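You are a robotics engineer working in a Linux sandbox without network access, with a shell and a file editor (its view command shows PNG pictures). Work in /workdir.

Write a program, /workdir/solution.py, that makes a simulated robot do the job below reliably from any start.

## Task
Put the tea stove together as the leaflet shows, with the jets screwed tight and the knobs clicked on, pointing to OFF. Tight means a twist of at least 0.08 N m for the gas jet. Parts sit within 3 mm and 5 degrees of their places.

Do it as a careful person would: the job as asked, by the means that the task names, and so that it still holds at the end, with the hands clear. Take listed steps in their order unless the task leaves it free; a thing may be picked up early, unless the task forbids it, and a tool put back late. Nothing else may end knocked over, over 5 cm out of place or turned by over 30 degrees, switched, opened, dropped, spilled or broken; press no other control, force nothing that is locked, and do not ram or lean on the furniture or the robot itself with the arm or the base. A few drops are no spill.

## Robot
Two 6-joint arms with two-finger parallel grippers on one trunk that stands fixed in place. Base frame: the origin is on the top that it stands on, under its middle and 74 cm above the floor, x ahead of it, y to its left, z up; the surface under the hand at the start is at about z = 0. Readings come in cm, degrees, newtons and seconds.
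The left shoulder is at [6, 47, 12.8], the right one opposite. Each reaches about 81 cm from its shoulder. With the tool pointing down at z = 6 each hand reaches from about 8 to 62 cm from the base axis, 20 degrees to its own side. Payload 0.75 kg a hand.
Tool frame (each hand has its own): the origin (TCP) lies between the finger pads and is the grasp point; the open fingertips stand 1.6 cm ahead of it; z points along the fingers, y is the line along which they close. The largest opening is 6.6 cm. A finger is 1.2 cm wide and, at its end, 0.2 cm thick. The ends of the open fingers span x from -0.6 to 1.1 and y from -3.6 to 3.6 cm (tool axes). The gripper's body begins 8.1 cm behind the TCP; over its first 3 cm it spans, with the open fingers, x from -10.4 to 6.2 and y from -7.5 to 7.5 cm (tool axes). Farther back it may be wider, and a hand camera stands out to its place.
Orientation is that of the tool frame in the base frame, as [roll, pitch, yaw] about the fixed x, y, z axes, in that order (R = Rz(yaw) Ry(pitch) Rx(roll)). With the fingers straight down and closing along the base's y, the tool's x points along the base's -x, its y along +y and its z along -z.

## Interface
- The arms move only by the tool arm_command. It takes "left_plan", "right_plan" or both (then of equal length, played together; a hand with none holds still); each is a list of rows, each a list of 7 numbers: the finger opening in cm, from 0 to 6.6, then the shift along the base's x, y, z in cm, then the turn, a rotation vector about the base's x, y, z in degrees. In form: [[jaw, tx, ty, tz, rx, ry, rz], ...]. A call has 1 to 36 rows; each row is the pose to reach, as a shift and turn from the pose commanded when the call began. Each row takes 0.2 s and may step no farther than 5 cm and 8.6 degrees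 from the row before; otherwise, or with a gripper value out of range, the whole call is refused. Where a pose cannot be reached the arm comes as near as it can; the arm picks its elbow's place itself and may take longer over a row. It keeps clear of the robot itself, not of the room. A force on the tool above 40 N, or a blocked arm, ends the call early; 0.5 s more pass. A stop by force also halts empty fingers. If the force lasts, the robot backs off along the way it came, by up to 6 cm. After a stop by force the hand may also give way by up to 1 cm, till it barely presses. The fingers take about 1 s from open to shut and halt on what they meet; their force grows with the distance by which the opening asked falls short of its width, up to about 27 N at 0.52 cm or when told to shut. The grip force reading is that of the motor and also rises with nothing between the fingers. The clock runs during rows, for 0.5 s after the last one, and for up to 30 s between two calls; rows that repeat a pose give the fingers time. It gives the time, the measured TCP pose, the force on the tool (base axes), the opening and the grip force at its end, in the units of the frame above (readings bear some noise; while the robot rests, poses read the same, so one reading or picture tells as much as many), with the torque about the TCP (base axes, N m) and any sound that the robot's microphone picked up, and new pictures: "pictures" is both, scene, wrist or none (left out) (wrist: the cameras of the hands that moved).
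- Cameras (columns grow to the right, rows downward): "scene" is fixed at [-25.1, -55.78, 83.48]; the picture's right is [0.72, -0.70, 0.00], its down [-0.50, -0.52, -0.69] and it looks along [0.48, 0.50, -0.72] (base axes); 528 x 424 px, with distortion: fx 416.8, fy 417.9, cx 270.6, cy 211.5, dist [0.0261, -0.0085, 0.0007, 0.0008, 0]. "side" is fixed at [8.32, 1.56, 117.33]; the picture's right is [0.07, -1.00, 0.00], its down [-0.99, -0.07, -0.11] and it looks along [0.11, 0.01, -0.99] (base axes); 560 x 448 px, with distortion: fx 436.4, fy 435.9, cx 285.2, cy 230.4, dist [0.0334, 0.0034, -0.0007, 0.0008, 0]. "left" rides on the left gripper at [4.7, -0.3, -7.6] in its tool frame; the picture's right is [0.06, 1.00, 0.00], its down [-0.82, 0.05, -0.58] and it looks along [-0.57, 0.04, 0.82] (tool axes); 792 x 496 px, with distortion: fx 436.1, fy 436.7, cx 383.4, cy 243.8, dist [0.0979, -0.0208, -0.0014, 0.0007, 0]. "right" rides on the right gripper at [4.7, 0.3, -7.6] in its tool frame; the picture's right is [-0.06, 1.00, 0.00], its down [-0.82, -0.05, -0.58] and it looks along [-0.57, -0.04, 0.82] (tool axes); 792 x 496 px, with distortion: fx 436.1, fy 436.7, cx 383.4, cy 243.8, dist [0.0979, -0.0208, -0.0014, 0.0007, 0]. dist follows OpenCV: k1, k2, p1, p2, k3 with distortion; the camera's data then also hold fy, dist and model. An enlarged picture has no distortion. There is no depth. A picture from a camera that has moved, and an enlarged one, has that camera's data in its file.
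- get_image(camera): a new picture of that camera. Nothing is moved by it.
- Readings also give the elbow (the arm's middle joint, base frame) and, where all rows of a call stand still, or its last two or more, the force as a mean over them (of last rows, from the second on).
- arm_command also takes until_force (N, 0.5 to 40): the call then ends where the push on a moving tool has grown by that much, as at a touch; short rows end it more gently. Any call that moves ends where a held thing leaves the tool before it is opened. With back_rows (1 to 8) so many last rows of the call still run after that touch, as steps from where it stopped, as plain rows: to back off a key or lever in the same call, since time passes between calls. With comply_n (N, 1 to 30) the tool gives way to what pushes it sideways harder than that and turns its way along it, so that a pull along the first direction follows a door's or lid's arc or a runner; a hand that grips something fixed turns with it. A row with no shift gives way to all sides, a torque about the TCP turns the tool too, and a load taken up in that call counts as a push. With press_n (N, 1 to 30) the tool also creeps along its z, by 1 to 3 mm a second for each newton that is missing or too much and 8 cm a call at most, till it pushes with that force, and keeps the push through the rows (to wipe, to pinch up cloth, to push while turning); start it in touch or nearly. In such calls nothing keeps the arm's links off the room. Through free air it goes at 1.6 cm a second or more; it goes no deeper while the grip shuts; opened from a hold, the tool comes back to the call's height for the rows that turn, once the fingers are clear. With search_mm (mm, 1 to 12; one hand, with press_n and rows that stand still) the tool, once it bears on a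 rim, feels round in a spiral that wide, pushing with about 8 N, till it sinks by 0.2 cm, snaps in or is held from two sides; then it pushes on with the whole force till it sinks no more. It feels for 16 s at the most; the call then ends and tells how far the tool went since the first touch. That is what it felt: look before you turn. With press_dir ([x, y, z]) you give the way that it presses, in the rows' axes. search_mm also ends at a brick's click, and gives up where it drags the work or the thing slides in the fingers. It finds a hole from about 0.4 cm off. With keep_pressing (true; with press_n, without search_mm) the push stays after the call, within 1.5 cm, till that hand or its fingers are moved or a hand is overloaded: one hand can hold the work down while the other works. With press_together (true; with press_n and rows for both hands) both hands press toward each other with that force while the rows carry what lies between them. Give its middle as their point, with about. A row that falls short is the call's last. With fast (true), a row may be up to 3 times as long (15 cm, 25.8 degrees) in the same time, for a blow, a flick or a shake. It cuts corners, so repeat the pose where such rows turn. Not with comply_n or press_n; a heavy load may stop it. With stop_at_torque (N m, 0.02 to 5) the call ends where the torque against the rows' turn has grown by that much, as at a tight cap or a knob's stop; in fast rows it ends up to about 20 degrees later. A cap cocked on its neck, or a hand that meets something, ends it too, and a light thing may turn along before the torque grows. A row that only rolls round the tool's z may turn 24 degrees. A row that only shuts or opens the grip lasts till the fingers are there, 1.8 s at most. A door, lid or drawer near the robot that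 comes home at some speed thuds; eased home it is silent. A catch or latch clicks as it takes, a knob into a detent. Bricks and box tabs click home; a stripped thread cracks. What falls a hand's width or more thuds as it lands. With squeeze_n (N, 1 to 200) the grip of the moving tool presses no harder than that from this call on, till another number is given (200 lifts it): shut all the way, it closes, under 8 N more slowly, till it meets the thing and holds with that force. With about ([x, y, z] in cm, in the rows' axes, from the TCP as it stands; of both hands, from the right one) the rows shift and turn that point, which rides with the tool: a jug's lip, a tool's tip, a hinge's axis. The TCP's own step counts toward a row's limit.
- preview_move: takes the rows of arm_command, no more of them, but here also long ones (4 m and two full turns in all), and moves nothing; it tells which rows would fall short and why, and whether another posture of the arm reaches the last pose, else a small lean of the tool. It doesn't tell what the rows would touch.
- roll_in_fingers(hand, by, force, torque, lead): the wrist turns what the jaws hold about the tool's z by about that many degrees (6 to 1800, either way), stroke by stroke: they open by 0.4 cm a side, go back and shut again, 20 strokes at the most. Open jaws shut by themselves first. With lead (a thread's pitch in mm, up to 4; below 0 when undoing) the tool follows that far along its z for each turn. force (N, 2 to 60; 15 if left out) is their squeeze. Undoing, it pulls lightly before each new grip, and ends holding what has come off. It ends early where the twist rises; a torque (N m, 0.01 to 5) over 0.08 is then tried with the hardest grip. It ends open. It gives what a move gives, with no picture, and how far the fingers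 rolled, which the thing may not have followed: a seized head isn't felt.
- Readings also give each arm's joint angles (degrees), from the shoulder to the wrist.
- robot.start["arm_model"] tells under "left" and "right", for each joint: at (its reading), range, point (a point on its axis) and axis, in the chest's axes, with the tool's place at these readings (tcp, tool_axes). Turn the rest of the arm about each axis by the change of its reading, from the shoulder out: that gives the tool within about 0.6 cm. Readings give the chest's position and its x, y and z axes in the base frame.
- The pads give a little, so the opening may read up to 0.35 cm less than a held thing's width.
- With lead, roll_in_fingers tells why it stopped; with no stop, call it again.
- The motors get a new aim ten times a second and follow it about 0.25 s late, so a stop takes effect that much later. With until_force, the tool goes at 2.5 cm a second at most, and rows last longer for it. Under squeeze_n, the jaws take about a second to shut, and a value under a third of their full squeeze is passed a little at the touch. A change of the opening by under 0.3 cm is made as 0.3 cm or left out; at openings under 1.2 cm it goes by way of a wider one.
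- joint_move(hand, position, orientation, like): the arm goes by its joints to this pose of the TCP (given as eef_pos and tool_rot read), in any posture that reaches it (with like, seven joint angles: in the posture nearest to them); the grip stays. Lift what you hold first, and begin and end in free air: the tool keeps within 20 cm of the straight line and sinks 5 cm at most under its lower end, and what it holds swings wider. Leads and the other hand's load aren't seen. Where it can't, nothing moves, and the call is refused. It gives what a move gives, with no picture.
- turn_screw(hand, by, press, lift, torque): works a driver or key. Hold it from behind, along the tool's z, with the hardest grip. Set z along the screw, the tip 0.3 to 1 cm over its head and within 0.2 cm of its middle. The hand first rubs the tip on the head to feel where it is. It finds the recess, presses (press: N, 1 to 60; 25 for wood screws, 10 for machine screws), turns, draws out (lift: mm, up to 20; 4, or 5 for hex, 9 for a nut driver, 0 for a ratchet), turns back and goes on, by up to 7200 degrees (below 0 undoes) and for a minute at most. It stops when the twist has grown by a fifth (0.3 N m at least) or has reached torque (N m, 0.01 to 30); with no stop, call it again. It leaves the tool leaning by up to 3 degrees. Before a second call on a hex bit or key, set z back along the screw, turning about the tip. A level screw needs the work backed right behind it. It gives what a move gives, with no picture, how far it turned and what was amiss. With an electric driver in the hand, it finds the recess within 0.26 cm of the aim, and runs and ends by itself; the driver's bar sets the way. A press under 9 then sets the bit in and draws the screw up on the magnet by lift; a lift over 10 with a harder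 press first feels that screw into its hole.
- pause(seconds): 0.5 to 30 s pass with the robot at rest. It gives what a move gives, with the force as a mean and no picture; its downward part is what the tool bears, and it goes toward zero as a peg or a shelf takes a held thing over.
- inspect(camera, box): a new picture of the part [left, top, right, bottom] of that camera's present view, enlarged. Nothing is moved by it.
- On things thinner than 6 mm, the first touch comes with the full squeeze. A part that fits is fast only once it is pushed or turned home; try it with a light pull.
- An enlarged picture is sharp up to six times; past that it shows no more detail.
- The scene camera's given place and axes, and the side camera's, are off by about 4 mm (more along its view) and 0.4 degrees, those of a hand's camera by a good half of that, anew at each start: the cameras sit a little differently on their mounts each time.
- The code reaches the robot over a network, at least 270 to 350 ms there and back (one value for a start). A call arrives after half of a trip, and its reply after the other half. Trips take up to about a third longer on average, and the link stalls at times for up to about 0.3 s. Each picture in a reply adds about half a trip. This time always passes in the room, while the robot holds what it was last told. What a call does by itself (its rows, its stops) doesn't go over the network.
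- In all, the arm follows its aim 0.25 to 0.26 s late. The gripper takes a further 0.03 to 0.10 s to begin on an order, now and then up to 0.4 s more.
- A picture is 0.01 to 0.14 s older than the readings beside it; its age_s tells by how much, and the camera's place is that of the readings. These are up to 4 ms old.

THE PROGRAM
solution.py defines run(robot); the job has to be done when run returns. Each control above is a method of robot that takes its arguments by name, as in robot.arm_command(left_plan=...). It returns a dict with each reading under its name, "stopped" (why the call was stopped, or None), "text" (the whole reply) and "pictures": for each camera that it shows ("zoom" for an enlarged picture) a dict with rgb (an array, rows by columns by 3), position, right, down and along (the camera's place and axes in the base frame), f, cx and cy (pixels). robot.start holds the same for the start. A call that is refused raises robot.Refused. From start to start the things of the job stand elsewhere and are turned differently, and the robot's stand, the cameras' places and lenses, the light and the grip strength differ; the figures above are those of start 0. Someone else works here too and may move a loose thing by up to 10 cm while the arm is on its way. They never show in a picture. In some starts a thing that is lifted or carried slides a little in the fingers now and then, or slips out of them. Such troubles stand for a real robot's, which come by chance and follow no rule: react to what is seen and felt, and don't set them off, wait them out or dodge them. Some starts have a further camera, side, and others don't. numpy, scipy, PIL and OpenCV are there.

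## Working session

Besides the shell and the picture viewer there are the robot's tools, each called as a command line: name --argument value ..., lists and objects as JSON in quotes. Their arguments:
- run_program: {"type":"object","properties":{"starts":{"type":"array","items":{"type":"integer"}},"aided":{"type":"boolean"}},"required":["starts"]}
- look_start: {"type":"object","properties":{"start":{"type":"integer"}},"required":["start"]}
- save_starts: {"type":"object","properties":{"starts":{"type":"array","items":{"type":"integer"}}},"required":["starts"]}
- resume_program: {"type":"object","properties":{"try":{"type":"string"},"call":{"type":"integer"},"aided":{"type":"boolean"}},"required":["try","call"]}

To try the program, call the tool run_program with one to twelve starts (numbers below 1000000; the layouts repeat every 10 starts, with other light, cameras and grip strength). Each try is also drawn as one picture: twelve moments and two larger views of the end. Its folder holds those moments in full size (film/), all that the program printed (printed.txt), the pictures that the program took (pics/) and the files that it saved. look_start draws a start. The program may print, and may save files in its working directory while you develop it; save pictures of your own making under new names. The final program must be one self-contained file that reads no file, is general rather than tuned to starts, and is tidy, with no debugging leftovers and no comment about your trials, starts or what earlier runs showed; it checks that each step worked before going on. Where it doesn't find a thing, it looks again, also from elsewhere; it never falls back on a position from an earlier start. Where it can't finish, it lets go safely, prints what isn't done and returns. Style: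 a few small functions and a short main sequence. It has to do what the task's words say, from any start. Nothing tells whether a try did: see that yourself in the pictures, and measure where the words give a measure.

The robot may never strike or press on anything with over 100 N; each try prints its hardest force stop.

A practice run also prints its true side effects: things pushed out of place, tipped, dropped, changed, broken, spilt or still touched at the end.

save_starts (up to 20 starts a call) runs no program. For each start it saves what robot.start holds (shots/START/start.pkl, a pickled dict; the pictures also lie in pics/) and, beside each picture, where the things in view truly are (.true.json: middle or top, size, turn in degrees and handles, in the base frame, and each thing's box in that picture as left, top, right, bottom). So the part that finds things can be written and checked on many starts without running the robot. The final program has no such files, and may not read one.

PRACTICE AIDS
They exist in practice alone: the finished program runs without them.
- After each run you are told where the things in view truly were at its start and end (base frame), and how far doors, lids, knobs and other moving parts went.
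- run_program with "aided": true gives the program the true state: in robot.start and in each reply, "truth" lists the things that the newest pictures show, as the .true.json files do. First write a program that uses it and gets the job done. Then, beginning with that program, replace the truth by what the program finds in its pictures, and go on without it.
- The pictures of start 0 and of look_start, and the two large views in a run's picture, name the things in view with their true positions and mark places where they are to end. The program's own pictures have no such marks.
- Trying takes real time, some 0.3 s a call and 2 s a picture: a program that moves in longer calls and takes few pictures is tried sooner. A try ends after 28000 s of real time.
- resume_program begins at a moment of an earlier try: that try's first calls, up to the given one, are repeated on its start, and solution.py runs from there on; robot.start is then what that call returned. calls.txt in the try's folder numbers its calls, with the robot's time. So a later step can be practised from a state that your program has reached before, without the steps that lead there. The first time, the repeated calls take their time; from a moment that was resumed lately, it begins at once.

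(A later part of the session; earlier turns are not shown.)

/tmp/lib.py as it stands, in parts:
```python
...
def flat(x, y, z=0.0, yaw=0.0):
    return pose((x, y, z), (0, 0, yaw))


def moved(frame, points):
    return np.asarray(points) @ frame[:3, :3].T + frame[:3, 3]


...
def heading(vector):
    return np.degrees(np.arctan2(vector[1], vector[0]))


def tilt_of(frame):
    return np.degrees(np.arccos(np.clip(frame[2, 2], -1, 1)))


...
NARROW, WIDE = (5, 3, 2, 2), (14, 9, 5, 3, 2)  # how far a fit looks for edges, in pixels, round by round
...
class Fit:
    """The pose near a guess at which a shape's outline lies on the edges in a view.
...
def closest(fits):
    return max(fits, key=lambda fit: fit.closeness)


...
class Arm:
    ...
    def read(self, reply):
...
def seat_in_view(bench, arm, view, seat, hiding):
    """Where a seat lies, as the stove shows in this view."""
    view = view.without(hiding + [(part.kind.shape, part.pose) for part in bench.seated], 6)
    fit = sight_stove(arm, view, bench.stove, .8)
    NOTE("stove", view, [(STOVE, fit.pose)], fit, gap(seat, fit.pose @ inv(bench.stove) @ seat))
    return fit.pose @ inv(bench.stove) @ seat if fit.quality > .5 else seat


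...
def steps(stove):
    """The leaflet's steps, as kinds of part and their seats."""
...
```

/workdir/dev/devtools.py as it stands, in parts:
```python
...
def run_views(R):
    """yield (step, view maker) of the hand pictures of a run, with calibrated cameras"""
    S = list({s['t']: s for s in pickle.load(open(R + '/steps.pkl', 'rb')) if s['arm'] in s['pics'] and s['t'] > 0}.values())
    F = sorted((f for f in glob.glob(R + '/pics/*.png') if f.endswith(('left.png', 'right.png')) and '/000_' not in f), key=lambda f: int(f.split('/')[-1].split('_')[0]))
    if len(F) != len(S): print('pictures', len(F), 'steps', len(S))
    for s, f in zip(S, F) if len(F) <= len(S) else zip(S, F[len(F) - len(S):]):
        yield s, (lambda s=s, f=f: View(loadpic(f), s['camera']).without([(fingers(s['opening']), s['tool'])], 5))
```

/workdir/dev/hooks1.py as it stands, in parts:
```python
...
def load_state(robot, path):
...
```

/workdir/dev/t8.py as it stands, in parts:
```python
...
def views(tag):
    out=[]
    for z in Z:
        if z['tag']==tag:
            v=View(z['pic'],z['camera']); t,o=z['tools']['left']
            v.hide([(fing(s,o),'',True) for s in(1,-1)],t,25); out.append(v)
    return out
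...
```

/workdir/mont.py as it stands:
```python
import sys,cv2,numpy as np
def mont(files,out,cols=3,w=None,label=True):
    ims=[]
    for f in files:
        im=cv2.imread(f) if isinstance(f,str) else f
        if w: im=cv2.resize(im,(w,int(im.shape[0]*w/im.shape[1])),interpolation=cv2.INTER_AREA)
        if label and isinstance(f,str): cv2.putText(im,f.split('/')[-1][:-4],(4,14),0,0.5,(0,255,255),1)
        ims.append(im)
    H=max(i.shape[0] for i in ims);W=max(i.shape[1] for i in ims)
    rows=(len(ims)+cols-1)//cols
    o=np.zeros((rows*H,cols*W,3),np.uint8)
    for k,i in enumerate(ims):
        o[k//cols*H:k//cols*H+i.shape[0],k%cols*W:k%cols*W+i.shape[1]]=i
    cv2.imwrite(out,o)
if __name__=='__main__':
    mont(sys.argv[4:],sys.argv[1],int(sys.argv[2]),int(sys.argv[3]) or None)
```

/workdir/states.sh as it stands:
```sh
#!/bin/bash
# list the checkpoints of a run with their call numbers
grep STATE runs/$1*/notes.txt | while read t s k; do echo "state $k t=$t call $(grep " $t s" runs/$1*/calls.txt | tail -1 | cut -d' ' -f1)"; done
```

run_program --starts '[50,51,52,53,54,55,56,57,58,59]'

```text
start 50: the program ran to its end; ended at 2095 s after 1305 calls; force stops 0; side effects: none; picture: runs/045_start50/film.png
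truly, at the start (base frame, cm): pan support middle [35.1, 32.7, 3.3], turned -142.0 degrees; mixer cup middle [9.7, 23.4, 1.5], turned 100.0 degrees; large flame crown middle [6.3, -32.3, 1.0], turned 170.0 degrees; large burner cap middle [22.5, 50.7, 0.9], turned 11.0 degrees; pan support middle [47.0, -26.6, 3.3], turned 16.0 degrees; mixer cup middle [26.1, -33.1, 1.5], turned 5.0 degrees; small flame crown middle [8.3, 12.4, 1.0], turned -176.0 degrees; small burner cap middle [24.5, -24.2, 0.9], turned -174.0 degrees; spill pan middle [14.3, -3.7, 1.3], turned -106.0 degrees; gas jet middle [15.0, 6.9, 0.8], turned 169.0 degrees; gas knob middle [28.8, 19.2, 1.3], turned 160.0 degrees; gas jet middle [33.1, -32.5, 0.8], turned -31.0 degrees; gas knob middle [10.7, -15.4, 1.3], turned -150.0 degrees
truly, at the end (base frame, cm): pan support middle [36.9, 8.5, 8.3], turned -90.0 degrees; mixer cup middle [36.9, 8.5, 7.0], turned 136.0 degrees; large flame crown middle [36.9, 8.4, 8.7], turned 73.0 degrees; large burner cap middle [36.9, 8.4, 9.9], turned -78.0 degrees; pan support middle [36.9, -8.5, 8.3], turned 0.0 degrees; mixer cup middle [36.9, -8.5, 7.0], turned 64.0 degrees; small flame crown middle [36.9, -8.5, 8.7], turned 165.0 degrees; small burner cap middle [36.9, -8.5, 9.9], turned 168.0 degrees; spill pan middle [27.7, 0.0, 1.6], turned -90.0 degrees; gas jet middle [36.9, 8.5, 6.7], turned 43.0 degrees; gas knob middle [26.9, 14.0, 6.4], turned -90.0 degrees; gas jet middle [36.9, -8.5, 6.7], turned 1.0 degrees; gas knob middle [26.9, -14.0, 6.4], turned -90.0 degrees
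Trying again, as the mixer cup is not where it was.
Trying again, as the right arm stopped: stopped in row 4 (right hand): the held thing left the tool; the commanded pose is now the measured one.
Trying again, as the right arm stopped: stopped in row 3 (right hand): the held thing left the tool; the commanded pose is now the measured one.
Trying again, as the left arm stopped: stopped in row 5 (left hand): the held thing left the tool; the commanded pose is now the measured one.
ALL DONE []
real 1694s, cpu 97s, sim 2095s, calls 1322

start 51: the program ran to its end; ended at 1898 s after 1144 calls; force stops 0; side effects: none; picture: runs/045_start51/film.png
truly, at the start (base frame, cm): pan support middle [49.2, 31.7, 3.3], turned 128.0 degrees; mixer cup middle [20.2, 30.1, 1.5], turned 53.0 degrees; large flame crown middle [16.6, -31.2, 1.0], turned 156.0 degrees; large burner cap middle [53.6, 46.7, 0.9], turned -110.0 degrees; pan support middle [36.7, -29.4, 3.3], turned 100.0 degrees; mixer cup middle [34.6, -46.8, 1.5], turned -84.0 degrees; small flame crown middle [42.9, 52.3, 1.0], turned 62.0 degrees; small burner cap middle [20.3, -44.0, 0.9], turned 3.0 degrees; spill pan middle [19.0, -0.4, 1.3], turned -79.0 degrees; gas jet middle [23.7, 13.5, 0.8], turned -168.0 degrees; gas knob middle [33.2, 30.1, 1.3], turned -54.0 degrees; gas jet middle [54.4, -15.6, 0.8], turned -73.0 degrees; gas knob middle [19.7, -14.6, 1.3], turned -42.0 degrees
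truly, at the end (base frame, cm): pan support middle [41.9, 13.5, 8.3], turned 90.0 degrees; mixer cup middle [41.9, 13.5, 7.0], turned 49.0 degrees; large flame crown middle [42.0, 13.5, 8.7], turned -49.0 degrees; large burner cap middle [42.0, 13.5, 9.9], turned -174.0 degrees; pan support middle [41.9, -3.5, 8.3], turned 90.0 degrees; mixer cup middle [41.9, -3.5, 7.0], turned -76.0 degrees; small flame crown middle [42.0, -3.5, 8.7], turned -15.0 degrees; small burner cap middle [41.9, -3.5, 9.9], turned -12.0 degrees; spill pan middle [32.7, 4.9, 1.6], turned -90.0 degrees; gas jet middle [41.9, 13.5, 6.7], turned -125.0 degrees; gas knob middle [31.9, 19.0, 6.4], turned -91.0 degrees; gas jet middle [41.9, -3.5, 6.7], turned -29.0 degrees; gas knob middle [31.9, -9.0, 6.4], turned -90.0 degrees
Trying again, as the gas jet is not where it was.
ALL DONE []
real 1549s, cpu 74s, sim 1898s, calls 1161

start 52: the program ran to its end; ended at 1965 s after 1189 calls; force stops 0; side effects: none; picture: runs/045_start52/film.png
truly, at the start (base frame, cm): pan support middle [45.1, 21.3, 3.3], turned 126.0 degrees; mixer cup middle [21.1, 17.9, 1.5], turned -56.0 degrees; large flame crown middle [31.5, -50.8, 1.0], turned -22.0 degrees; large burner cap middle [43.3, 41.5, 0.9], turned -96.0 degrees; pan support middle [49.0, -37.7, 3.3], turned -50.0 degrees; mixer cup middle [42.0, -55.6, 1.5], turned 39.0 degrees; small flame crown middle [33.4, 38.4, 1.0], turned -17.0 degrees; small burner cap middle [32.1, -29.3, 0.9], turned 55.0 degrees; spill pan middle [18.5, -25.2, 1.3], turned 41.0 degrees; gas jet middle [25.1, 7.0, 0.8], turned 107.0 degrees; gas knob middle [26.8, -6.0, 1.3], turned -132.0 degrees; gas jet middle [16.2, -3.9, 0.8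], turned 16.0 degrees; gas knob middle [24.1, -13.9, 1.3], turned 66.0 degrees
truly, at the end (base frame, cm): pan support middle [41.9, 3.5, 8.3], turned 90.0 degrees; mixer cup middle [41.9, 3.5, 7.0], turned -46.0 degrees; large flame crown middle [41.9, 3.5, 8.7], turned -35.0 degrees; large burner cap middle [41.9, 3.5, 9.9], turned -131.0 degrees; pan support middle [42.0, -13.4, 8.3], turned 0.0 degrees; mixer cup middle [41.9, -13.5, 7.0], turned 106.0 degrees; small flame crown middle [42.0, -13.5, 8.7], turned -97.0 degrees; small burner cap middle [42.0, -13.5, 9.9], turned 53.0 degrees; spill pan middle [32.7, -4.9, 1.6], turned -90.0 degrees; gas jet middle [41.9, 3.5, 6.7], turned -163.0 degrees; gas knob middle [31.9, -19.0, 6.4], turned -91.0 degrees; gas jet middle [41.9, -13.5, 6.7], turned 73.0 degrees; gas knob middle [31.9, 9.0, 6.4], turned -90.0 degrees
Trying again, as the large flame crown is not where it was.
ALL DONE []
real 1584s, cpu 73s, sim 1965s, calls 1206

start 53: the program ran to its end; ended at 1963 s after 1150 calls; force stops 0; side effects: none; picture: runs/045_start53/film.png
truly, at the start (base frame, cm): pan support middle [45.4, 23.5, 3.3], turned 144.0 degrees; mixer cup middle [34.3, 39.3, 1.5], turned -64.0 degrees; large flame crown middle [17.4, -29.8, 1.0], turned 76.0 degrees; large burner cap middle [23.6, 6.2, 0.9], turned 91.0 degrees; pan support middle [52.8, -35.9, 3.3], turned -175.0 degrees; mixer cup middle [32.8, -31.8, 1.5], turned -91.0 degrees; small flame crown middle [21.5, 31.3, 1.0], turned 81.0 degrees; small burner cap middle [24.0, -46.1, 0.9], turned -157.0 degrees; spill pan middle [17.2, -9.6, 1.3], turned 93.0 degrees; gas jet middle [19.4, 18.0, 0.8], turned 147.0 degrees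; gas knob middle [59.6, 2.8, 1.3], turned 53.0 degrees; gas jet middle [27.1, -14.2, 0.8], turned 94.0 degrees; gas knob middle [20.2, -19.8, 1.3], turned 19.0 degrees; leaflet middle [74.8, -14.0, 13.3], turned -85.0 degrees
truly, at the end (base frame, cm): pan support middle [41.9, 3.6, 8.3], turned 90.0 degrees; mixer cup middle [41.9, 3.5, 7.0], turned -101.0 degrees; large flame crown middle [41.8, 3.4, 8.7], turned -41.0 degrees; large burner cap middle [41.8, 3.5, 9.9], turned 85.0 degrees; pan support middle [42.0, -13.5, 8.3], turned 180.0 degrees; mixer cup middle [41.9, -13.5, 7.0], turned -91.0 degrees; small flame crown middle [42.0, -13.6, 8.7], turned -12.0 degrees; small burner cap middle [41.9, -13.5, 9.9], turned 20.0 degrees; spill pan middle [32.7, -4.9, 1.6], turned -90.0 degrees; gas jet middle [41.9, 3.5, 6.7], turned -92.0 degrees; gas knob middle [31.9, 9.0, 6.4], turned -91.0 degrees; gas jet middle [41.9, -13.5, 6.7], turned 125.0 degrees; gas knob middle [31.9, -19.0, 6.4], turned -90.0 degrees
Trying again, as the gas jet is not where it was.
ALL DONE []
real 1620s, cpu 76s, sim 1963s, calls 1167

start 54: the program ran to its end; ended at 1713 s after 1004 calls; force stops 0; side effects: none; picture: runs/045_start54/film.png
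truly, at the start (base frame, cm): pan support middle [40.1, 27.5, 3.3], turned -163.0 degrees; mixer cup middle [12.6, 19.4, 1.5], turned -110.0 degrees; large flame crown middle [18.6, -31.0, 1.0], turned 174.0 degrees; large burner cap middle [42.0, 43.6, 0.9], turned -11.0 degrees; pan support middle [41.2, -28.8, 3.3], turned -82.0 degrees; mixer cup middle [38.4, -46.5, 1.5], turned 124.0 degrees; small flame crown middle [29.0, 50.7, 1.0], turned -166.0 degrees; small burner cap middle [20.0, -16.8, 0.9], turned 31.0 degrees; spill pan middle [15.7, 1.0, 1.3], turned -171.0 degrees; gas jet middle [17.3, 13.2, 0.8], turned 3.0 degrees; gas knob middle [8.7, -14.8, 1.3], turned 177.0 degrees; gas jet middle [26.9, -34.3, 0.8], turned -91.0 degrees; gas knob middle [12.7, -22.8, 1.3], turned -39.0 degrees
truly, at the end (base frame, cm): pan support middle [36.9, 8.4, 8.3], turned -179.0 degrees; mixer cup middle [36.9, 8.5, 7.0], turned -78.0 degrees; large flame crown middle [36.9, 8.4, 8.7], turned -55.0 degrees; large burner cap middle [36.8, 8.5, 9.9], turned -14.0 degrees; pan support middle [37.0, -8.4, 8.3], turned -90.0 degrees; mixer cup middle [37.0, -8.5, 7.0], turned -175.0 degrees; small flame crown middle [36.9, -8.5, 8.7], turned 34.0 degrees; small burner cap middle [36.9, -8.5, 9.9], turned 57.0 degrees; spill pan middle [27.7, -0.1, 1.6], turned -90.0 degrees; gas jet middle [36.9, 8.5, 6.7], turned 46.0 degrees; gas knob middle [26.9, 14.0, 6.4], turned -90.0 degrees; gas jet middle [36.9, -8.5, 6.7], turned -58.0 degrees; gas knob middle [26.9, -14.0, 6.4], turned -90.0 degrees
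ALL DONE []
real 1377s, cpu 66s, sim 1712s, calls 1021

start 55: the program ran to its end; ended at 2016 s after 1165 calls; force stops 0; side effects: none; picture: runs/045_start55/film.png
truly, at the start (base frame, cm): pan support middle [52.3, 23.4, 3.3], turned 178.0 degrees; mixer cup middle [39.5, 17.8, 1.5], turned 23.0 degrees; large flame crown middle [8.6, -31.7, 1.0], turned -132.0 degrees; large burner cap middle [20.4, 13.1, 0.9], turned -160.0 degrees; pan support middle [46.5, -39.6, 3.3], turned 143.0 degrees; mixer cup middle [33.5, -54.9, 1.5], turned 110.0 degrees; small flame crown middle [31.0, 30.1, 1.0], turned 108.0 degrees; small burner cap middle [22.8, -35.6, 0.9], turned 102.0 degrees; spill pan middle [10.0, -14.3, 1.3], turned 23.0 degrees; gas jet middle [22.5, 3.3, 0.8], turned -49.0 degrees; gas knob middle [24.9, -12.3, 1.3], turned -85.0 degrees; gas jet middle [28.3, -40.7, 0.8], turned -2.0 degrees; gas knob middle [31.6, -30.1, 1.3], turned 118.0 degrees; leaflet middle [70.0, -18.3, 13.3], turned -95.0 degrees
truly, at the end (base frame, cm): pan support middle [42.0, -1.5, 8.3], turned -180.0 degrees; mixer cup middle [41.8, -1.5, 7.0], turned 10.0 degrees; large flame crown middle [41.8, -1.5, 8.7], turned -120.0 degrees; large burner cap middle [41.8, -1.5, 9.9], turned -161.0 degrees; pan support middle [42.0, -18.5, 8.3], turned -180.0 degrees; mixer cup middle [42.0, -18.5, 7.0], turned 172.0 degrees; small flame crown middle [41.9, -18.5, 8.7], turned 61.0 degrees; small burner cap middle [41.9, -18.5, 9.9], turned 116.0 degrees; spill pan middle [32.7, -9.9, 1.6], turned -90.0 degrees; gas jet middle [41.9, -1.5, 6.7], turned 10.0 degrees; gas knob middle [31.9, 4.0, 6.4], turned -90.0 degrees; gas jet middle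 [41.9, -18.5, 6.7], turned 81.0 degrees; gas knob middle [31.9, -24.0, 6.4], turned -91.0 degrees
ALL DONE []
real 1605s, cpu 70s, sim 2015s, calls 1182

start 56: the program ran to its end; ended at 1890 s after 1164 calls; force stops 0; side effects: none; picture: runs/045_start56/film.png
truly, at the start (base frame, cm): pan support middle [42.4, 42.5, 3.3], turned 100.0 degrees; mixer cup middle [17.1, 29.3, 1.5], turned 160.0 degrees; large flame crown middle [9.4, -29.4, 1.0], turned 59.0 degrees; large burner cap middle [20.6, 50.5, 0.9], turned -154.0 degrees; pan support middle [33.7, -17.2, 3.3], turned 22.0 degrees; mixer cup middle [10.5, -4.4, 1.5], turned 165.0 degrees; small flame crown middle [40.1, 58.7, 1.0], turned 92.0 degrees; small burner cap middle [44.8, -32.9, 0.9], turned 62.0 degrees; spill pan middle [17.6, 6.7, 1.3], turned 63.0 degrees; gas jet middle [42.5, 31.1, 0.8], turned 158.0 degrees; gas knob middle [48.3, 22.7, 1.3], turned 86.0 degrees; gas jet middle [21.6, -14.6, 0.8], turned -52.0 degrees; gas knob middle [38.7, -43.9, 1.3], turned 3.0 degrees
truly, at the end (base frame, cm): pan support middle [37.0, 18.4, 8.3], turned 90.0 degrees; mixer cup middle [36.9, 18.5, 7.0], turned 136.0 degrees; large flame crown middle [36.9, 18.6, 8.7], turned 91.0 degrees; large burner cap middle [36.9, 18.6, 9.9], turned 42.0 degrees; pan support middle [36.8, 1.5, 8.3], turned 0.0 degrees; mixer cup middle [36.9, 1.5, 7.0], turned 120.0 degrees; small flame crown middle [37.0, 1.6, 8.7], turned 0.0 degrees; small burner cap middle [36.9, 1.5, 9.9], turned 123.0 degrees; spill pan middle [27.7, 9.9, 1.6], turned -90.0 degrees; gas jet middle [36.9, 18.5, 6.7], turned -159.0 degrees; gas knob middle [26.9, 24.0, 6.4], turned -90.0 degrees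; gas jet middle [36.9, 1.5, 6.7], turned -152.0 degrees; gas knob middle [26.9, -4.0, 6.4], turned -90.0 degrees
ALL DONE []
real 1542s, cpu 68s, sim 1890s, calls 1181

start 57: the program ran to its end; ended at 1824 s after 1099 calls; force stops 0; side effects: none; picture: runs/045_start57/film.png
truly, at the start (base frame, cm): pan support middle [47.6, 25.6, 3.3], turned -11.0 degrees; mixer cup middle [26.2, 26.4, 1.5], turned -167.0 degrees; large flame crown middle [21.1, -57.0, 1.0], turned 108.0 degrees; large burner cap middle [32.3, 44.9, 0.9], turned 23.0 degrees; pan support middle [50.8, -39.6, 3.3], turned 56.0 degrees; mixer cup middle [13.7, -29.7, 1.5], turned 126.0 degrees; small flame crown middle [23.3, 34.8, 1.0], turned 72.0 degrees; small burner cap middle [34.3, -40.3, 0.9], turned 27.0 degrees; spill pan middle [20.4, -8.0, 1.3], turned -77.0 degrees; gas jet middle [25.6, 13.2, 0.8], turned -162.0 degrees; gas knob middle [22.8, 6.9, 1.3], turned -43.0 degrees; gas jet middle [16.2, 1.8, 0.8], turned 134.0 degrees; gas knob middle [23.1, -30.8, 1.3], turned 93.0 degrees; leaflet middle [66.4, -6.5, 13.3], turned -83.0 degrees
truly, at the end (base frame, cm): pan support middle [41.9, 3.5, 8.3], turned 0.0 degrees; mixer cup middle [41.9, 3.5, 7.0], turned -168.0 degrees; large flame crown middle [41.9, 3.4, 8.7], turned -27.0 degrees; large burner cap middle [42.0, 3.5, 9.9], turned -70.0 degrees; pan support middle [41.9, -13.5, 8.3], turned 90.0 degrees; mixer cup middle [41.9, -13.5, 7.0], turned 145.0 degrees; small flame crown middle [42.0, -13.5, 8.7], turned -15.0 degrees; small burner cap middle [42.0, -13.5, 9.9], turned 99.0 degrees; spill pan middle [32.7, -5.0, 1.6], turned -90.0 degrees; gas jet middle [41.9, 3.5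, 6.7], turned -157.0 degrees; gas knob middle [31.9, 9.0, 6.4], turned -90.0 degrees; gas jet middle [41.9, -13.5, 6.7], turned 149.0 degrees; gas knob middle [31.9, -19.0, 6.4], turned -89.0 degrees
Trying again, as the left arm stopped: stopped in row 4 (left hand): the held thing left the tool; the commanded pose is now the measured one.
ALL DONE []
real 1450s, cpu 74s, sim 1824s, calls 1116

start 58: the program ran to its end; ended at 1985 s after 1212 calls; force stops 0; side effects: none; picture: runs/045_start58/film.png
truly, at the start (base frame, cm): pan support middle [49.0, 35.8, 3.3], turned 17.0 degrees; mixer cup middle [26.9, 39.4, 1.5], turned 99.0 degrees; large flame crown middle [60.1, -32.9, 1.0], turned -90.0 degrees; large burner cap middle [15.1, 33.5, 0.9], turned 3.0 degrees; pan support middle [40.7, -22.8, 3.3], turned -90.0 degrees; mixer cup middle [18.1, 5.9, 1.5], turned -80.0 degrees; small flame crown middle [19.4, 19.2, 1.0], turned -106.0 degrees; small burner cap middle [42.7, -39.0, 0.9], turned 39.0 degrees; spill pan middle [26.1, -19.6, 1.3], turned 165.0 degrees; gas jet middle [36.7, 42.9, 0.8], turned -160.0 degrees; gas knob middle [24.5, 52.0, 1.3], turned 69.0 degrees; gas jet middle [36.1, -39.5, 0.8], turned -66.0 degrees; gas knob middle [25.9, -35.1, 1.3], turned 154.0 degrees
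truly, at the end (base frame, cm): pan support middle [42.0, 13.4, 8.3], turned 0.0 degrees; mixer cup middle [41.9, 13.5, 7.0], turned 81.0 degrees; large flame crown middle [41.9, 13.5, 8.7], turned 129.0 degrees; large burner cap middle [41.9, 13.5, 9.9], turned 18.0 degrees; pan support middle [42.0, -3.4, 8.3], turned -90.0 degrees; mixer cup middle [41.9, -3.5, 7.0], turned -106.0 degrees; small flame crown middle [41.9, -3.5, 8.7], turned -95.0 degrees; small burner cap middle [41.9, -3.5, 9.9], turned 69.0 degrees; spill pan middle [32.7, 4.9, 1.6], turned -90.0 degrees; gas jet middle [41.9, 13.5, 6.7], turned 80.0 degrees; gas knob middle [31.9, 19.0, 6.4], turned -90.0 degrees; gas jet middle [41.9, -3.5, 6.7], turned -50.0 degrees; gas knob middle [31.9, -9.0, 6.4], turned -90.0 degrees
Trying again, as the left arm stopped: stopped in row 5 (left hand): the held thing left the tool; the commanded pose is now the measured one.
ALL DONE []
real 1608s, cpu 70s, sim 1984s, calls 1229

start 59: the program ran to its end; ended at 3047 s after 1657 calls; force stops 2, the hardest at 40 N; side effects: none; picture: runs/045_start59/film.png
truly, at the start (base frame, cm): pan support middle [44.5, 30.7, 3.3], turned 18.0 degrees; mixer cup middle [29.1, 39.5, 1.5], turned -51.0 degrees; large flame crown middle [30.5, -54.3, 1.0], turned 144.0 degrees; large burner cap middle [40.3, 45.8, 0.9], turned -97.0 degrees; pan support middle [50.6, -35.4, 3.3], turned 155.0 degrees; mixer cup middle [53.0, -16.7, 1.5], turned -167.0 degrees; small flame crown middle [25.4, 1.9, 1.0], turned 1.0 degrees; small burner cap middle [31.5, -30.3, 0.9], turned -86.0 degrees; spill pan middle [18.7, -31.3, 1.3], turned 100.0 degrees; gas jet middle [25.2, -3.7, 0.8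], turned 137.0 degrees; gas knob middle [16.5, 1.2, 1.3], turned -78.0 degrees; gas jet middle [34.2, -36.7, 0.8], turned 5.0 degrees; gas knob middle [21.3, -12.1, 1.3], turned -74.0 degrees; leaflet middle [71.7, 7.3, 13.3], turned -97.0 degrees
truly, at the end (base frame, cm): pan support middle [42.0, 3.5, 8.3], turned 0.0 degrees; mixer cup middle [41.9, 3.4, 7.0], turned -84.0 degrees; large flame crown middle [41.9, 3.4, 8.7], turned 165.0 degrees; large burner cap middle [42.0, 3.4, 9.9], turned -125.0 degrees; pan support middle [41.8, -13.6, 8.3], turned -180.0 degrees; mixer cup middle [41.9, -13.5, 7.0], turned -123.0 degrees; small flame crown middle [41.9, -13.5, 8.7], turned 47.0 degrees; small burner cap middle [41.9, -13.5, 9.9], turned -101.0 degrees; spill pan middle [32.3, -5.1, 1.6], turned -90.0 degrees; gas jet middle [41.9, -13.5, 6.7], turned 134.0 degrees; gas knob middle [31.9, 9.0, 6.4], turned -91.0 degrees; gas jet middle [41.9, 3.5, 6.7], turned -91.0 degrees; gas knob middle [31.9, -19.0, 6.4], turned -91.0 degrees
Trying again, as the gas jet slid in the fingers.
Trying again, as the mixer cup is not where it was.
Trying again, as the right arm stopped: stopped in row 4 (right hand): the force on the tool passed its limit at 40 N (the readings are from after the stop); the commanded pose is now the measured one.
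No spill pan was found.
TROUBLE 12 spill pan
real 2521s, cpu 294s, sim 3047s, calls 1674
```

```bash
cd /workdir; cp -r src src_v6; cat nn.sh; ./states.sh 045_start59; grep -n "STATE\|RETRY\|TROUBLE\|plan" runs/045_start59/notes.txt | cut -c1-200
```

```text
#!/bin/bash
# nn.sh run from-state to-state [max lines]
sed -n "/STATE $2\$/,/STATE $3\$/p" runs/$1/notes.txt | grep -v -E " (seen|stove) " | cut -c1-${5:-190} | head -${4:-40}
state 0 t=319.3 call 145
state 1 t=829.6 call 454
state 2 t=1236.0 call 666
state 3 t=1307.0 call 713
state 4 t=1425.1 call 777
state 5 t=1505.5 call 829
state 6 t=1619.1 call 889
state 7 t=1701.0 call 945
state 8 t=1773.1 call 994
state 9 t=1842.4 call 1038
state 10 t=1919.5 call 1090
state 11 t=2013.0 call 1145
state 12 t=2098.3 call 1197
24: 319.3 STATE 0
26: 326.7 plan gas jet right [26.04 -3.66  0.67] [ 66.74  47.08   1.98 -19.19  -0.01 -25.     0.  ] [ 28.19 -39.19   0.8 ]
33: 376.5 plan gas jet right [ 29.21 -40.     0.45] [ 15.35  23.64   1.24 -60.47  -0.44  41.44  -0.17] [13. 20.  0.]
40: 443.4 plan gas jet left [13.05 20.13  1.23] [-74.81  27.95   2.37  -0.4    0.37  -1.17  -0.  ] seat
45: 490.4 RETRY the gas jet slid in the fingers
54: 549.2 plan gas jet right [ 34.96 -36.72   0.61] [ 20.41  29.88   1.79 -15.81  -0.    -0.02   0.  ] [ 14.15 -20.     0.8 ]
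61: 599.9 plan gas jet right [ 12.9  -19.99   0.74] [80.69 27.49  1.52 99.45 -0.05 42.02 -0.02] [13. 20.  0.]
68: 673.6 plan gas jet left [13.05 20.27  1.23] [-74.71  27.8    2.38  -1.29   0.79  -2.28  -0.02] seat
94: 829.6 STATE 1
118:1054.5 plan gas jet left [25.58 20.11  1.11] [-53.62  33.42   2.27  -5.04  -0.01  -6.51   0.  ] [17. -4.  0.]
125:1099.7 plan gas jet right [16.9  -4.09  1.04] [77.36 44.2   2.17 -2.65  0.28  0.28  0.  ] seat
148:1236.0 STATE 2
150:1251.9 plan mixer cup left [30.12 39.49  1.49] [-17.14  25.62   2.87   2.13   0.01 -12.    -0.  ] seat
162:1307.0 STATE 3
164:1324.3 plan mixer cup right [ 53.83 -16.81   1.53] [ 33.23  55.32   2.81 146.04   0.03   0.06   0.  ] seat
166:1337.9 RETRY the mixer cup is not where it was
171:1371.9 plan mixer cup right [ 60.35 -24.32   1.48] [ 23.27  57.69   2.92 -20.28  -0.02 -24.08   0.  ] seat
183:1425.1 STATE 4
185:1435.3 plan large flame crown right [ 31.23 -54.4    0.89] [-17.15  24.99   2.28  59.47   0.04 -24.03  -0.01] seat
197:1505.5 STATE 5
199:1525.8 plan small flame crown right [26.26  1.93  1.05] [ 68.77  52.62   2.62 -68.26  -0.01 -11.94   0.  ] seat
213:1619.1 STATE 6
215:1632.3 plan large burner cap left [41.35 45.76  0.88] [ -1.92  35.36   2.39 -13.56  -0.01 -23.99   0.  ] seat
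227:1701.0 STATE 7
229:1716.6 plan small burner cap right [ 32.33 -30.4    0.82] [ 33.71  30.17   2.3   12.74   0.   -12.    -0.  ] seat
241:1773.1 STATE 8
243:1787.5 plan pan support left [45.44 30.56  3.36] [-22.03  38.45   6.75  -4.69  -0.14 -15.24   0.02] seat
255:1842.4 STATE 9
257:1856.9 plan pan support right [ 51.34 -35.46   3.33] [14.29 41.3   6.6   5.87  0.43 -0.3  -0.  ] seat
269:1919.5 STATE 10
271:1937.2 plan gas knob left [17.26  1.2   1.25] [-75.55  47.25   2.92  86.35   0.    -0.05  -0.  ] seat
284:2013.0 STATE 11
286:2030.3 plan gas knob right [ 22.11 -12.09   1.34] [ 66.67  38.23   3.02 -50.9   -0.1   -0.06   0.  ] seat
299:2098.3 STATE 12
301:2105.0 plan spill pan right [ 19.49 -31.34   1.21] [ 44.74  23.54   2.3  145.27  -0.1    0.1   -0.  ] [ 13. -12.   0.]
308:2162.6 plan spill pan right [13.   -8.77  1.41] [ 80.25  34.     2.56   9.97   0.42 -15.61  -0.06] seat
321:2263.9 plan spill pan right [33.45 -4.83  1.51] [ 63.48  47.25   2.29 -63.4    0.13 -30.12  -0.03] seat
326:2288.1 RETRY the right arm stopped: stopped in row 4 (right hand): the force on the tool passed its limit at 40 N (the readings are from after the stop); the commanded pose is now the measured one
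398:3032.3 TROUBLE 12 spill pan
```

```bash
cd /workdir; sed -n 299,335p runs/045_start59/notes.txt | cut -c1-420
```

```text
2098.3 STATE 12
2105.0 seen #160 2.3s spill pan 19.5,-31.3,1.2 t0 q0.84
2105.0 plan spill pan right [ 19.49 -31.34   1.21] [ 44.74  23.54   2.3  145.27  -0.1    0.1   -0.  ] [ 13. -12.   0.]
2120.2 pick #161 q0.90 n74 s0.40 [ 0.07  0.03  0.09  0.11 -0.01 -0.22]
2129.7   adv [-0.08 -0.04 -0.01 -0.09  0.23 -0.  ] 1.92:6 1.47:6 1.05:4 0.73:4 0.50:5 0.31:5 0.06:3 0.01:0
2131.3 gripped 1.09 [-0.17 -0.1  -0.03 -0.11  0.33 -0.1 ]
2146.7 held #162 q0.96 n27 s0.12 [ 0.02 -0.07 -0.06 -0.26 -0.47  0.1 ]
2158.9   adv [-0.01 -0.06 -0.06 -0.61  0.42 -0.22] 1.02:4 0.79:4 0.57:4 0.48:5 0.33:5 0.16:4 0.10:7 0.07:12 0.06:3
2158.9 set down 0.06
2162.6 plan spill pan right [13.   -8.77  1.41] [ 80.25  34.     2.56   9.97   0.42 -15.61  -0.06] seat
2169.2 pick #163 q0.95 n110 s0.62 [-0.02  0.09 -0.12  0.55  0.33  0.1 ]
2180.9   adv [-0.05  0.05  0.01  0.27  0.04 -0.06] 1.82:3 1.40:5 1.05:5 0.69:6 0.48:5 0.26:5 0.15:6 -0.01:6
2182.6 gripped 1.09 [-0.02  0.12  0.13  0.18  0.05  0.05]
2195.2 held #164 q0.89 n27 s0.14 [ 0.12  0.   -0.25  0.2   1.56 -0.32]
2195.2 stove #165 q0.00 n0 s0.00 [ 0.  0.  0.  0.  0. -0.]
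2202.2 held #166 q0.89 n28 s0.14 [ 0.03  0.   -0.06 -0.04  0.23  0.06]
2202.2 stove #167 q1.00 n13 s0.02 [ 0.03  0.    0.12  0.05 -0.19 -0.01]
2247.2   adv [ 0.06 -0.22  0.35  0.22 -1.8  -0.77] 9.83:2 9.73:3 9.42:4 8.40:-1 7.88:1 7.58:2 6.99:2 6.37:1 5.95:2 5.56:3 5.19:3 4.77:4 4.31:3 3.91:4 3.55:4 3.12:4 2.85:4 2.38:3 1.95:4 1.62:5 1.35:4 0.96:6 0.91:3 0.76:6 0.74:5 0.51:6 0.49:6 0.31:6 0.29:8 0.28:8 0.25:9 0.25:7 0.19:10 0.14:9 0.11:8 0.11:10 0.13:11 0.12:12 0.11:12 0.11:13 0.09:16 0.06:-0
2258.7 stove #168 q0.71 n167 s0.19 [0.11 0.02 0.06 0.16 0.33 0.1 ]
2258.7 check #169 q0.90 n85 s1.00 [-0.07  0.13 -0.42 -3.21 -5.51 -1.02]
2263.9 stove #170 q0.79 n174 s0.25 [ 0.09  0.04  0.07 -0.15  0.22  0.36]
2263.9 check #171 q0.90 n69 s1.00 [ 0.    0.18 -0.44  0.02 -5.34 -0.13]
2263.9 plan spill pan right [33.45 -4.83  1.51] [ 63.48  47.25   2.29 -63.4    0.13 -30.12  -0.03] seat
2271.2 pick #172 q0.55 n121 s0.68 [-0.08 -0.02 -0.22  0.02 -0.02 -0.23]
2282.9   adv [-0.03 -0.02  0.1  -0.35  0.31 -0.29] 1.90:4 1.51:4 1.02:5 0.68:4 0.46:5 0.29:4 0.06:2 0.06:3 -0.10:4
2284.8 gripped 1.09 [ 0.    0.07  0.14 -0.1   0.41 -0.33]
2288.1 reply stopped in row 4 (right hand): the force on the tool passed its limit at 40 N (the readings are from after the stop); the commanded pose is now the me
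2288.1 RETRY the right arm stopped: stopped in row 4 (right hand): the force on the tool passed its limit at 40 N (the readings are from after the stop); the commanded pose is now the measured one
2290.2 reply stopped in row 5 (right hand): the force on the tool passed its limit at 40 N (the readings are from after the stop); the commanded pose is now the me
2302.6 seen #173 2.1s 
2302.6 again #174 q0.29 n127 s1.00 [ 0.75 -0.42 -0.02 -0.01 -0.02  0.39]
2310.6 seen #175 1.9s 
2310.6 again #176 q0.27 n80 s1.00 [ 0.72 -0.78 -0.02 -0.01  0.03 -0.02]
2327.6 seen #177 3.1s 
2337.4 seen #178 2.3s 
2345.4 seen #179 2.5s 
2354.2 seen #180 2.7s 
```

```bash
cd /workdir; for s in 50 51 52 53 54 55 56 57 58; do echo == $s; sed -n '/STATE 12$/,/STATE 13$/p' runs/045_start$s/notes.txt | grep -E "adv|check" | tail -2 | cut -c1-560 | sed -E 's/(\]) .*(.{130})$/\1 ... \2/'; done
```

```text
== 50
2038.1   adv [ 0.23 -0.12 -0.02 -0.41 -0.19 -0.3 ] ... 7:3 2.66:1 2.50:4 2.07:3 1.57:3 1.13:4 1.06:2 0.97:1 0.96:1 0.67:-0 0.52:4 0.42:4 0.38:4 0.23:6 0.23:6 0.22:6 0.22:6 0.21:8 0.23:2
2049.6 check #150 q0.95 n90 s1.00 [-0.09 -0.01 -0.   -0.84  0.94 -0.21]
== 51
1841.4   adv [ 0.01  0.16  0.13 -0.02 -0.89  0.12] ... 0.84:5 0.72:5 0.63:3 0.48:5 0.36:5 0.19:6 0.16:6 0.14:6 0.07:8 0.05:9 0.05:8 0.03:9 0.02:9 0.02:11 0.01:11 0.01:12 0.01:13 0.01:-0
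1852.6 check #138 q0.88 n88 s1.00 [-0.   -0.11 -0.03  0.24  1.29 -0.26]
== 52
1895.9   adv [ 0.03 -0.2   0.13  0.15 -0.88 -0.1 ] ... :5 1.42:5 1.13:6 0.94:4 0.78:4 0.63:5 0.44:4 0.30:5 0.15:5 0.10:5 0.05:6 0.05:6 0.07:8 0.07:8 0.07:9 0.07:9 0.07:11 0.05:11 0.03:2
1907.8 check #138 q0.87 n85 s1.00 [-0.12  0.12 -0.18 -2.28 -5.83 -0.82]
== 53
1894.8   adv [ 0.08 -0.2  -0.06  0.68 -0.86  0.2 ] ... :4 2.81:2 2.51:3 2.11:5 1.63:4 1.23:3 0.95:2 0.79:-0 0.78:3 0.49:3 0.13:4 0.12:6 0.12:4 0.12:4 0.11:7 0.09:9 0.08:9 0.08:12 0.08:0
1906.1 check #144 q0.96 n90 s1.00 [-0.13  0.15 -0.03 -0.5   0.81 -0.63]
== 54
1666.7   adv [ 0.17  0.19 -0.02  0.5   0.3   0.18] ... 1 4.40:1 4.10:-1 4.03:-0 3.32:-2 2.51:0 1.89:2 1.39:3 1.05:3 0.91:1 0.82:3 0.65:4 0.41:5 0.34:4 0.20:4 0.16:4 0.16:6 0.17:7 0.17:0
1679.0 check #130 q0.76 n88 s1.00 [-0.14 -0.11  0.11  0.77 -5.8   0.43]
== 55
1980.0   adv [ 0.11 -0.17  0.07 -0.3  -0.36 -0.73] ...  1.97:5 1.53:5 1.24:5 0.97:6 0.86:5 0.71:5 0.56:5 0.37:6 0.36:6 0.26:6 0.25:7 0.23:8 0.18:10 0.16:9 0.13:10 0.13:10 0.13:12 0.11:5
1991.4 check #138 q0.96 n89 s1.00 [-0.12  0.14 -0.04 -0.23  1.02 -0.46]
== 56
1842.0   adv [ 0.16  0.14 -0.01  0.53 -0.33  0.16] ... :2 2.46:3 2.03:3 1.72:3 1.26:2 0.90:3 0.70:2 0.57:3 0.52:0 0.42:-1 0.25:-1 0.22:3 0.21:4 0.21:6 0.20:7 0.20:7 0.19:8 0.16:9 0.16:2
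1853.1 check #137 q0.82 n89 s1.00 [-0.   -0.11 -0.19  2.44 -5.18  0.83]
== 57
1768.5   adv [ 0.22 -0.12 -0.   -0.25  0.29 -0.23] ... 70:1 4.31:4 3.82:3 3.50:3 3.09:5 2.67:4 2.09:5 1.73:4 1.55:4 1.04:5 0.79:5 0.58:4 0.54:5 0.44:5 0.29:6 0.25:7 0.22:7 0.22:7 0.22:2
1780.3 check #135 q0.89 n88 s1.00 [-0.07 -0.03 -0.19 -2.3  -5.56 -1.23]
== 58
1926.5   adv [ 0.15  0.12 -0.02 -0.12 -0.46 -0.53] ... :3 3.74:4 3.31:3 2.94:4 2.44:4 2.03:1 1.63:5 1.18:1 0.83:2 0.73:4 0.58:5 0.48:4 0.36:6 0.26:6 0.16:6 0.14:8 0.14:8 0.13:10 0.14:-1
1937.9 check #144 q0.84 n87 s1.00 [-0.18 -0.13 -0.01  0.1   1.71 -0.83]
```

```bash
cd /workdir; python3 mont.py /tmp/m.png 2 700 runs/045_start59/n169_check.jpg runs/045_start59/n171_check.jpg runs/045_start58/n144_check.jpg runs/045_start59/n174_again.jpg
```

```text
(no output)
```

View /tmp/m.png

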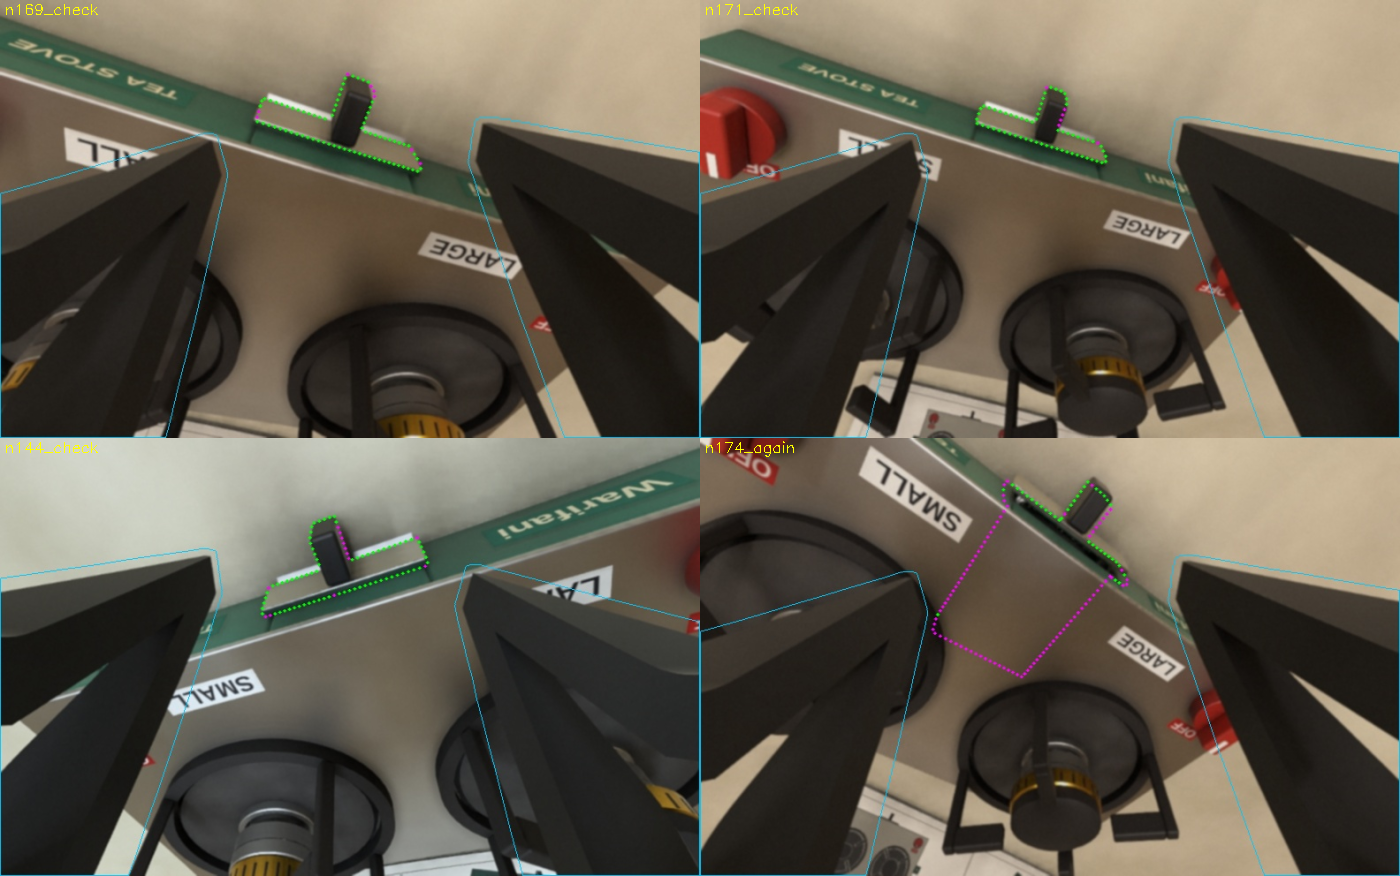

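```bash
cd /workdir/dev; cat k1.py; grep -n "def run_views" -A22 *.py | head -40; ls
```

```text
exec(open('lib.py').read()); exec(open('hooks1.py').read().replace("open('notes.txt', 'w')","open('/dev/null','w')").replace('def NOTE(','def NOTE0(')); exec(open('devtools.py').read())
def NOTE(*a): pass
import re
from multiprocessing import Pool
base=[(lathe((1.64, 0), (1.79, .15), (2.35, 1.3), (2.35, 2.9), (2.27, 3)), "any", True)]
MODELS={'old':CUP.shape,
 'rim':base+rings((2.3,2.98),(1.86, 2.95), (.95, 2.13), (1.68, 0), (1.14, 0))}
def job(R):
    out=[]; views={round(s['t'],1):(s,mk) for s,mk in run_views(R)}
    states=sorted((float(f.split('_')[-1][:-4]),f) for f in glob.glob(R+'/state_*.pkl'))
    for l in open(R+'/notes.txt'):
        w=l.split()
        if w[1]!='check': continue
        t=float(w[0]); f=[f for tt,f in states if tt<t][-1]; bench,k=load_state(None,f)
        if k not in (2,3) or t not in views: continue
        kind,seat=list(steps(bench.stove))[k]; s,mk=views[t]; view=mk()
        arm=[a for a in bench.arms if a.name==s['arm']][0]; arm.tool=s['tool']
        seen=seat_in_view(bench,arm,view,seat,[(kind.shape,seat)])
        row=R[8:]+' '+w[2]+' was '+w[3]+' '+l[l.index('['):].strip()[:34].ljust(34)
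        for name,shape in MODELS.items():
            for reaches in ((14,9,5,3,2),(5,3,2,2)):
                fit=Fit(view,shape,seen,(.4,.4,.3,4,4,6),reaches,flat(*Part(kind,seen).middle)); off=inv(seen)@fit.pose
                row+=' | q%.2f d%.2f t%.1f'%(fit.quality,abs(off[:3,3]).max(),tilt_of(off))
        out.append(row)
    return out
with Pool(4) as p:
    for o in p.map(job,sorted(glob.glob('../runs/035_*')+glob.glob('../runs/040_*'))): print('\n'.join(o))
devtools.py:41:def run_views(R):
devtools.py-42-    """yield (step, view maker) of the hand pictures of a run, with calibrated cameras"""
devtools.py-43-    S = list({s['t']: s for s in pickle.load(open(R + '/steps.pkl', 'rb')) if s['arm'] in s['pics'] and s['t'] > 0}.values())
devtools.py-44-    F = sorted((f for f in glob.glob(R + '/pics/*.png') if f.endswith(('left.png', 'right.png')) and '/000_' not in f), key=lambda f: int(f.split('/')[-1].split('_')[0]))
devtools.py-45-    if len(F) != len(S): print('pictures', len(F), 'steps', len(S))
devtools.py-46-    for s, f in zip(S, F) if len(F) <= len(S) else zip(S, F[len(F) - len(S):]):
devtools.py-47-        yield s, (lambda s=s, f=f: View(loadpic(f), s['camera']).without([(fingers(s['opening']), s['tool'])], 5))
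a1.pkl
a1.py
a2.pkl
a2.py
a3.pkl
a3.py
a4.py
a5.py
ba.py
base0.py
cam0.py
cov.py
cov2.py
devtools.py
e1.py
e2.py
e3.py
e4.py
e5.py
e6.py
exp.py
f1.py
f2.py
f3.py
f4.py
fit0.py
flip.py
hooks0.py
hooks1.py
j1.py
j2.py
k1.py
k2.py
kin0.py
l4.py
last.py
lib.py
off.py
p1.py
q1.py
q2.py
s9.py
show.py
show2.py
slips.py
t1.py
t2.py
t3.py
t4.py
t5.py
t6.py
t7.py
t8.py
t9.py
v1.py
x1.py
x2.py
x3.py
x4.py
x5.py
x6.py
```

```bash
cd /workdir/dev; cat > k3.py <<'EOF'
exec(open('lib.py').read()); exec(open('hooks1.py').read().replace("open('notes.txt', 'w')","open('/dev/null','w')").replace('def NOTE(','def NOTE0(')); exec(open('devtools.py').read())
def NOTE(*a): pass
from multiprocessing import Pool
def job(R):
    out=[]; views={round(s['t'],1):(s,mk) for s,mk in run_views(R)}
    states=sorted((float(f.split('_')[-1][:-4]),f) for f in glob.glob(R+'/state_*.pkl'))
    for l in open(R+'/notes.txt'):
        w=l.split()
        if w[1]!='check': continue
        t=float(w[0]); f=[f for tt,f in states if tt<t][-1]; bench,k=load_state(None,f)
        if k!=12 or t not in views: continue
        kind,seat=list(steps(bench.stove))[k]; s,mk=views[t]; view=mk()
        arm=[a for a in bench.arms if a.name==s['arm']][0]; arm.tool=s['tool']
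        shape=kind.shape[1:]; target=moved(seat,(-1,0,2))
        seen=seat_in_view(bench,arm,view,seat,[(shape,seat)])
        row=R[8:]+' '+w[2]
        for dx in (0,-.5):
            fit=closest(Fit(view,shape,g,(.4,.4,.05,.5,.5,6),reaches,flat(*target)) for g,reaches in ((seen@flat(dx*0,0),NARROW),(seen@flat(dx,0),WIDE))); off=inv(seen)@fit.pose
            row+=' | q%.2f %s t%.1f y%.1f'%(fit.quality,off[:3,3],tilt_of(off),heading(off[:,0]))
        out.append(row)
    return out
with Pool(4) as p:
    for o in p.map(job,sorted(glob.glob('../runs/035_*')+glob.glob('../runs/040_*')+glob.glob('../runs/045_*'))):
        if o: print('\n'.join(o))
EOF
python3 k3.py 2>&1 | tail -32
```

```text
035_start31 #153 | q0.84 [-0.04 -0.15 -0.03] t1.0 y0.2 | q0.84 [-0.04 -0.15 -0.03] t1.0 y0.2
035_start33 #140 | q0.96 [-0.14  0.17 -0.01] t0.6 y-0.4 | q0.95 [-0.14  0.17 -0.01] t0.6 y-0.4
035_start35 #148 | q0.92 [-0.2   0.14 -0.02] t0.6 y-0.1 | q0.92 [-0.2   0.14 -0.02] t0.6 y-0.1
035_start35 #150 | q0.94 [-0.11  0.16 -0.01] t0.6 y-0.4 | q0.94 [-0.11  0.16 -0.01] t0.6 y-0.4
035_start36 #162 | q0.87 [-0.09 -0.16  0.  ] t0.9 y0.0 | q0.87 [-0.09 -0.16  0.  ] t0.9 y0.0
035_start37 #147 | q0.93 [-0.14 -0.1  -0.02] t0.8 y-0.5 | q0.93 [-0.14 -0.1  -0.02] t0.8 y-0.5
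035_start38 #158 | q0.85 [-0.05  0.16  0.  ] t1.3 y-0.5 | q0.85 [-0.05  0.16  0.  ] t1.3 y-0.5
035_start39 #122 | q0.94 [-0.13 -0.11 -0.01] t0.6 y-0.5 | q0.94 [-0.13 -0.11 -0.01] t0.6 y-0.5
040_start40 #152 | q0.98 [-0.09  0.13 -0.01] t0.8 y-0.2 | q0.98 [-0.09  0.13 -0.01] t0.8 y-0.2
040_start43 #162 | q0.95 [-0.2   0.09 -0.02] t0.6 y-0.1 | q0.95 [-0.2   0.09 -0.02] t0.6 y-0.1
040_start44 #161 | q0.87 [-0.13  0.14 -0.01] t1.3 y-0.6 | q0.87 [-0.13  0.14 -0.01] t1.3 y-0.6
040_start45 #168 | q0.96 [-0.13  0.16 -0.  ] t0.7 y-0.5 | q0.96 [-0.13  0.16 -0.  ] t0.7 y-0.5
040_start48 #161 | q0.83 [-0.13  0.17 -0.04] t0.3 y-1.4 | q0.83 [-0.13  0.17 -0.04] t0.3 y-1.4
040_start49 #136 | q0.93 [-0.22 -0.13 -0.05] t0.5 y0.6 | q0.67 [-0.53 -0.04  0.01] t0.3 y1.1
045_start50 #150 | q0.95 [-0.09  0.01  0.  ] t0.8 y-0.1 | q0.95 [-0.09  0.01  0.  ] t0.8 y-0.1
045_start51 #138 | q0.87 [-0.01 -0.11 -0.01] t1.0 y-0.3 | q0.87 [-0.01 -0.11 -0.01] t1.0 y-0.3
045_start52 #138 | q0.96 [-0.19  0.14 -0.03] t0.6 y-0.3 | q0.96 [-0.19  0.13 -0.02] t0.6 y-0.3
045_start53 #144 | q0.97 [-0.13  0.16 -0.01] t0.6 y-0.5 | q0.97 [-0.13  0.16 -0.01] t0.7 y-0.5
045_start54 #130 | q0.85 [-0.1  -0.12 -0.03] t1.0 y0.4 | q0.77 [-0.1  -0.12 -0.04] t0.7 y0.5
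045_start55 #138 | q0.95 [-0.13  0.14 -0.01] t0.8 y-0.4 | q0.95 [-0.13  0.14 -0.01] t0.8 y-0.4
045_start56 #137 | q0.77 [-0.08 -0.16 -0.  ] t1.0 y-0.1 | q0.77 [-0.08 -0.16 -0.  ] t0.9 y-0.1
045_start57 #135 | q0.88 [-0.14 -0.01 -0.01] t0.9 y-0.6 | q0.88 [-0.14 -0.01 -0.01] t0.9 y-0.6
045_start58 #144 | q0.83 [-0.17 -0.13  0.  ] t1.3 y-0.8 | q0.84 [-0.17 -0.13  0.  ] t1.3 y-0.8
045_start59 #169 | q0.80 [-0.23  0.14 -0.01] t1.0 y-0.1 | q0.74 [-0.55  0.19 -0.02] t0.6 y0.3
045_start59 #171 | q0.89 [-0.17  0.15 -0.01] t0.7 y-0.2 | q0.89 [-0.17  0.15 -0.  ] t0.7 y-0.2
```

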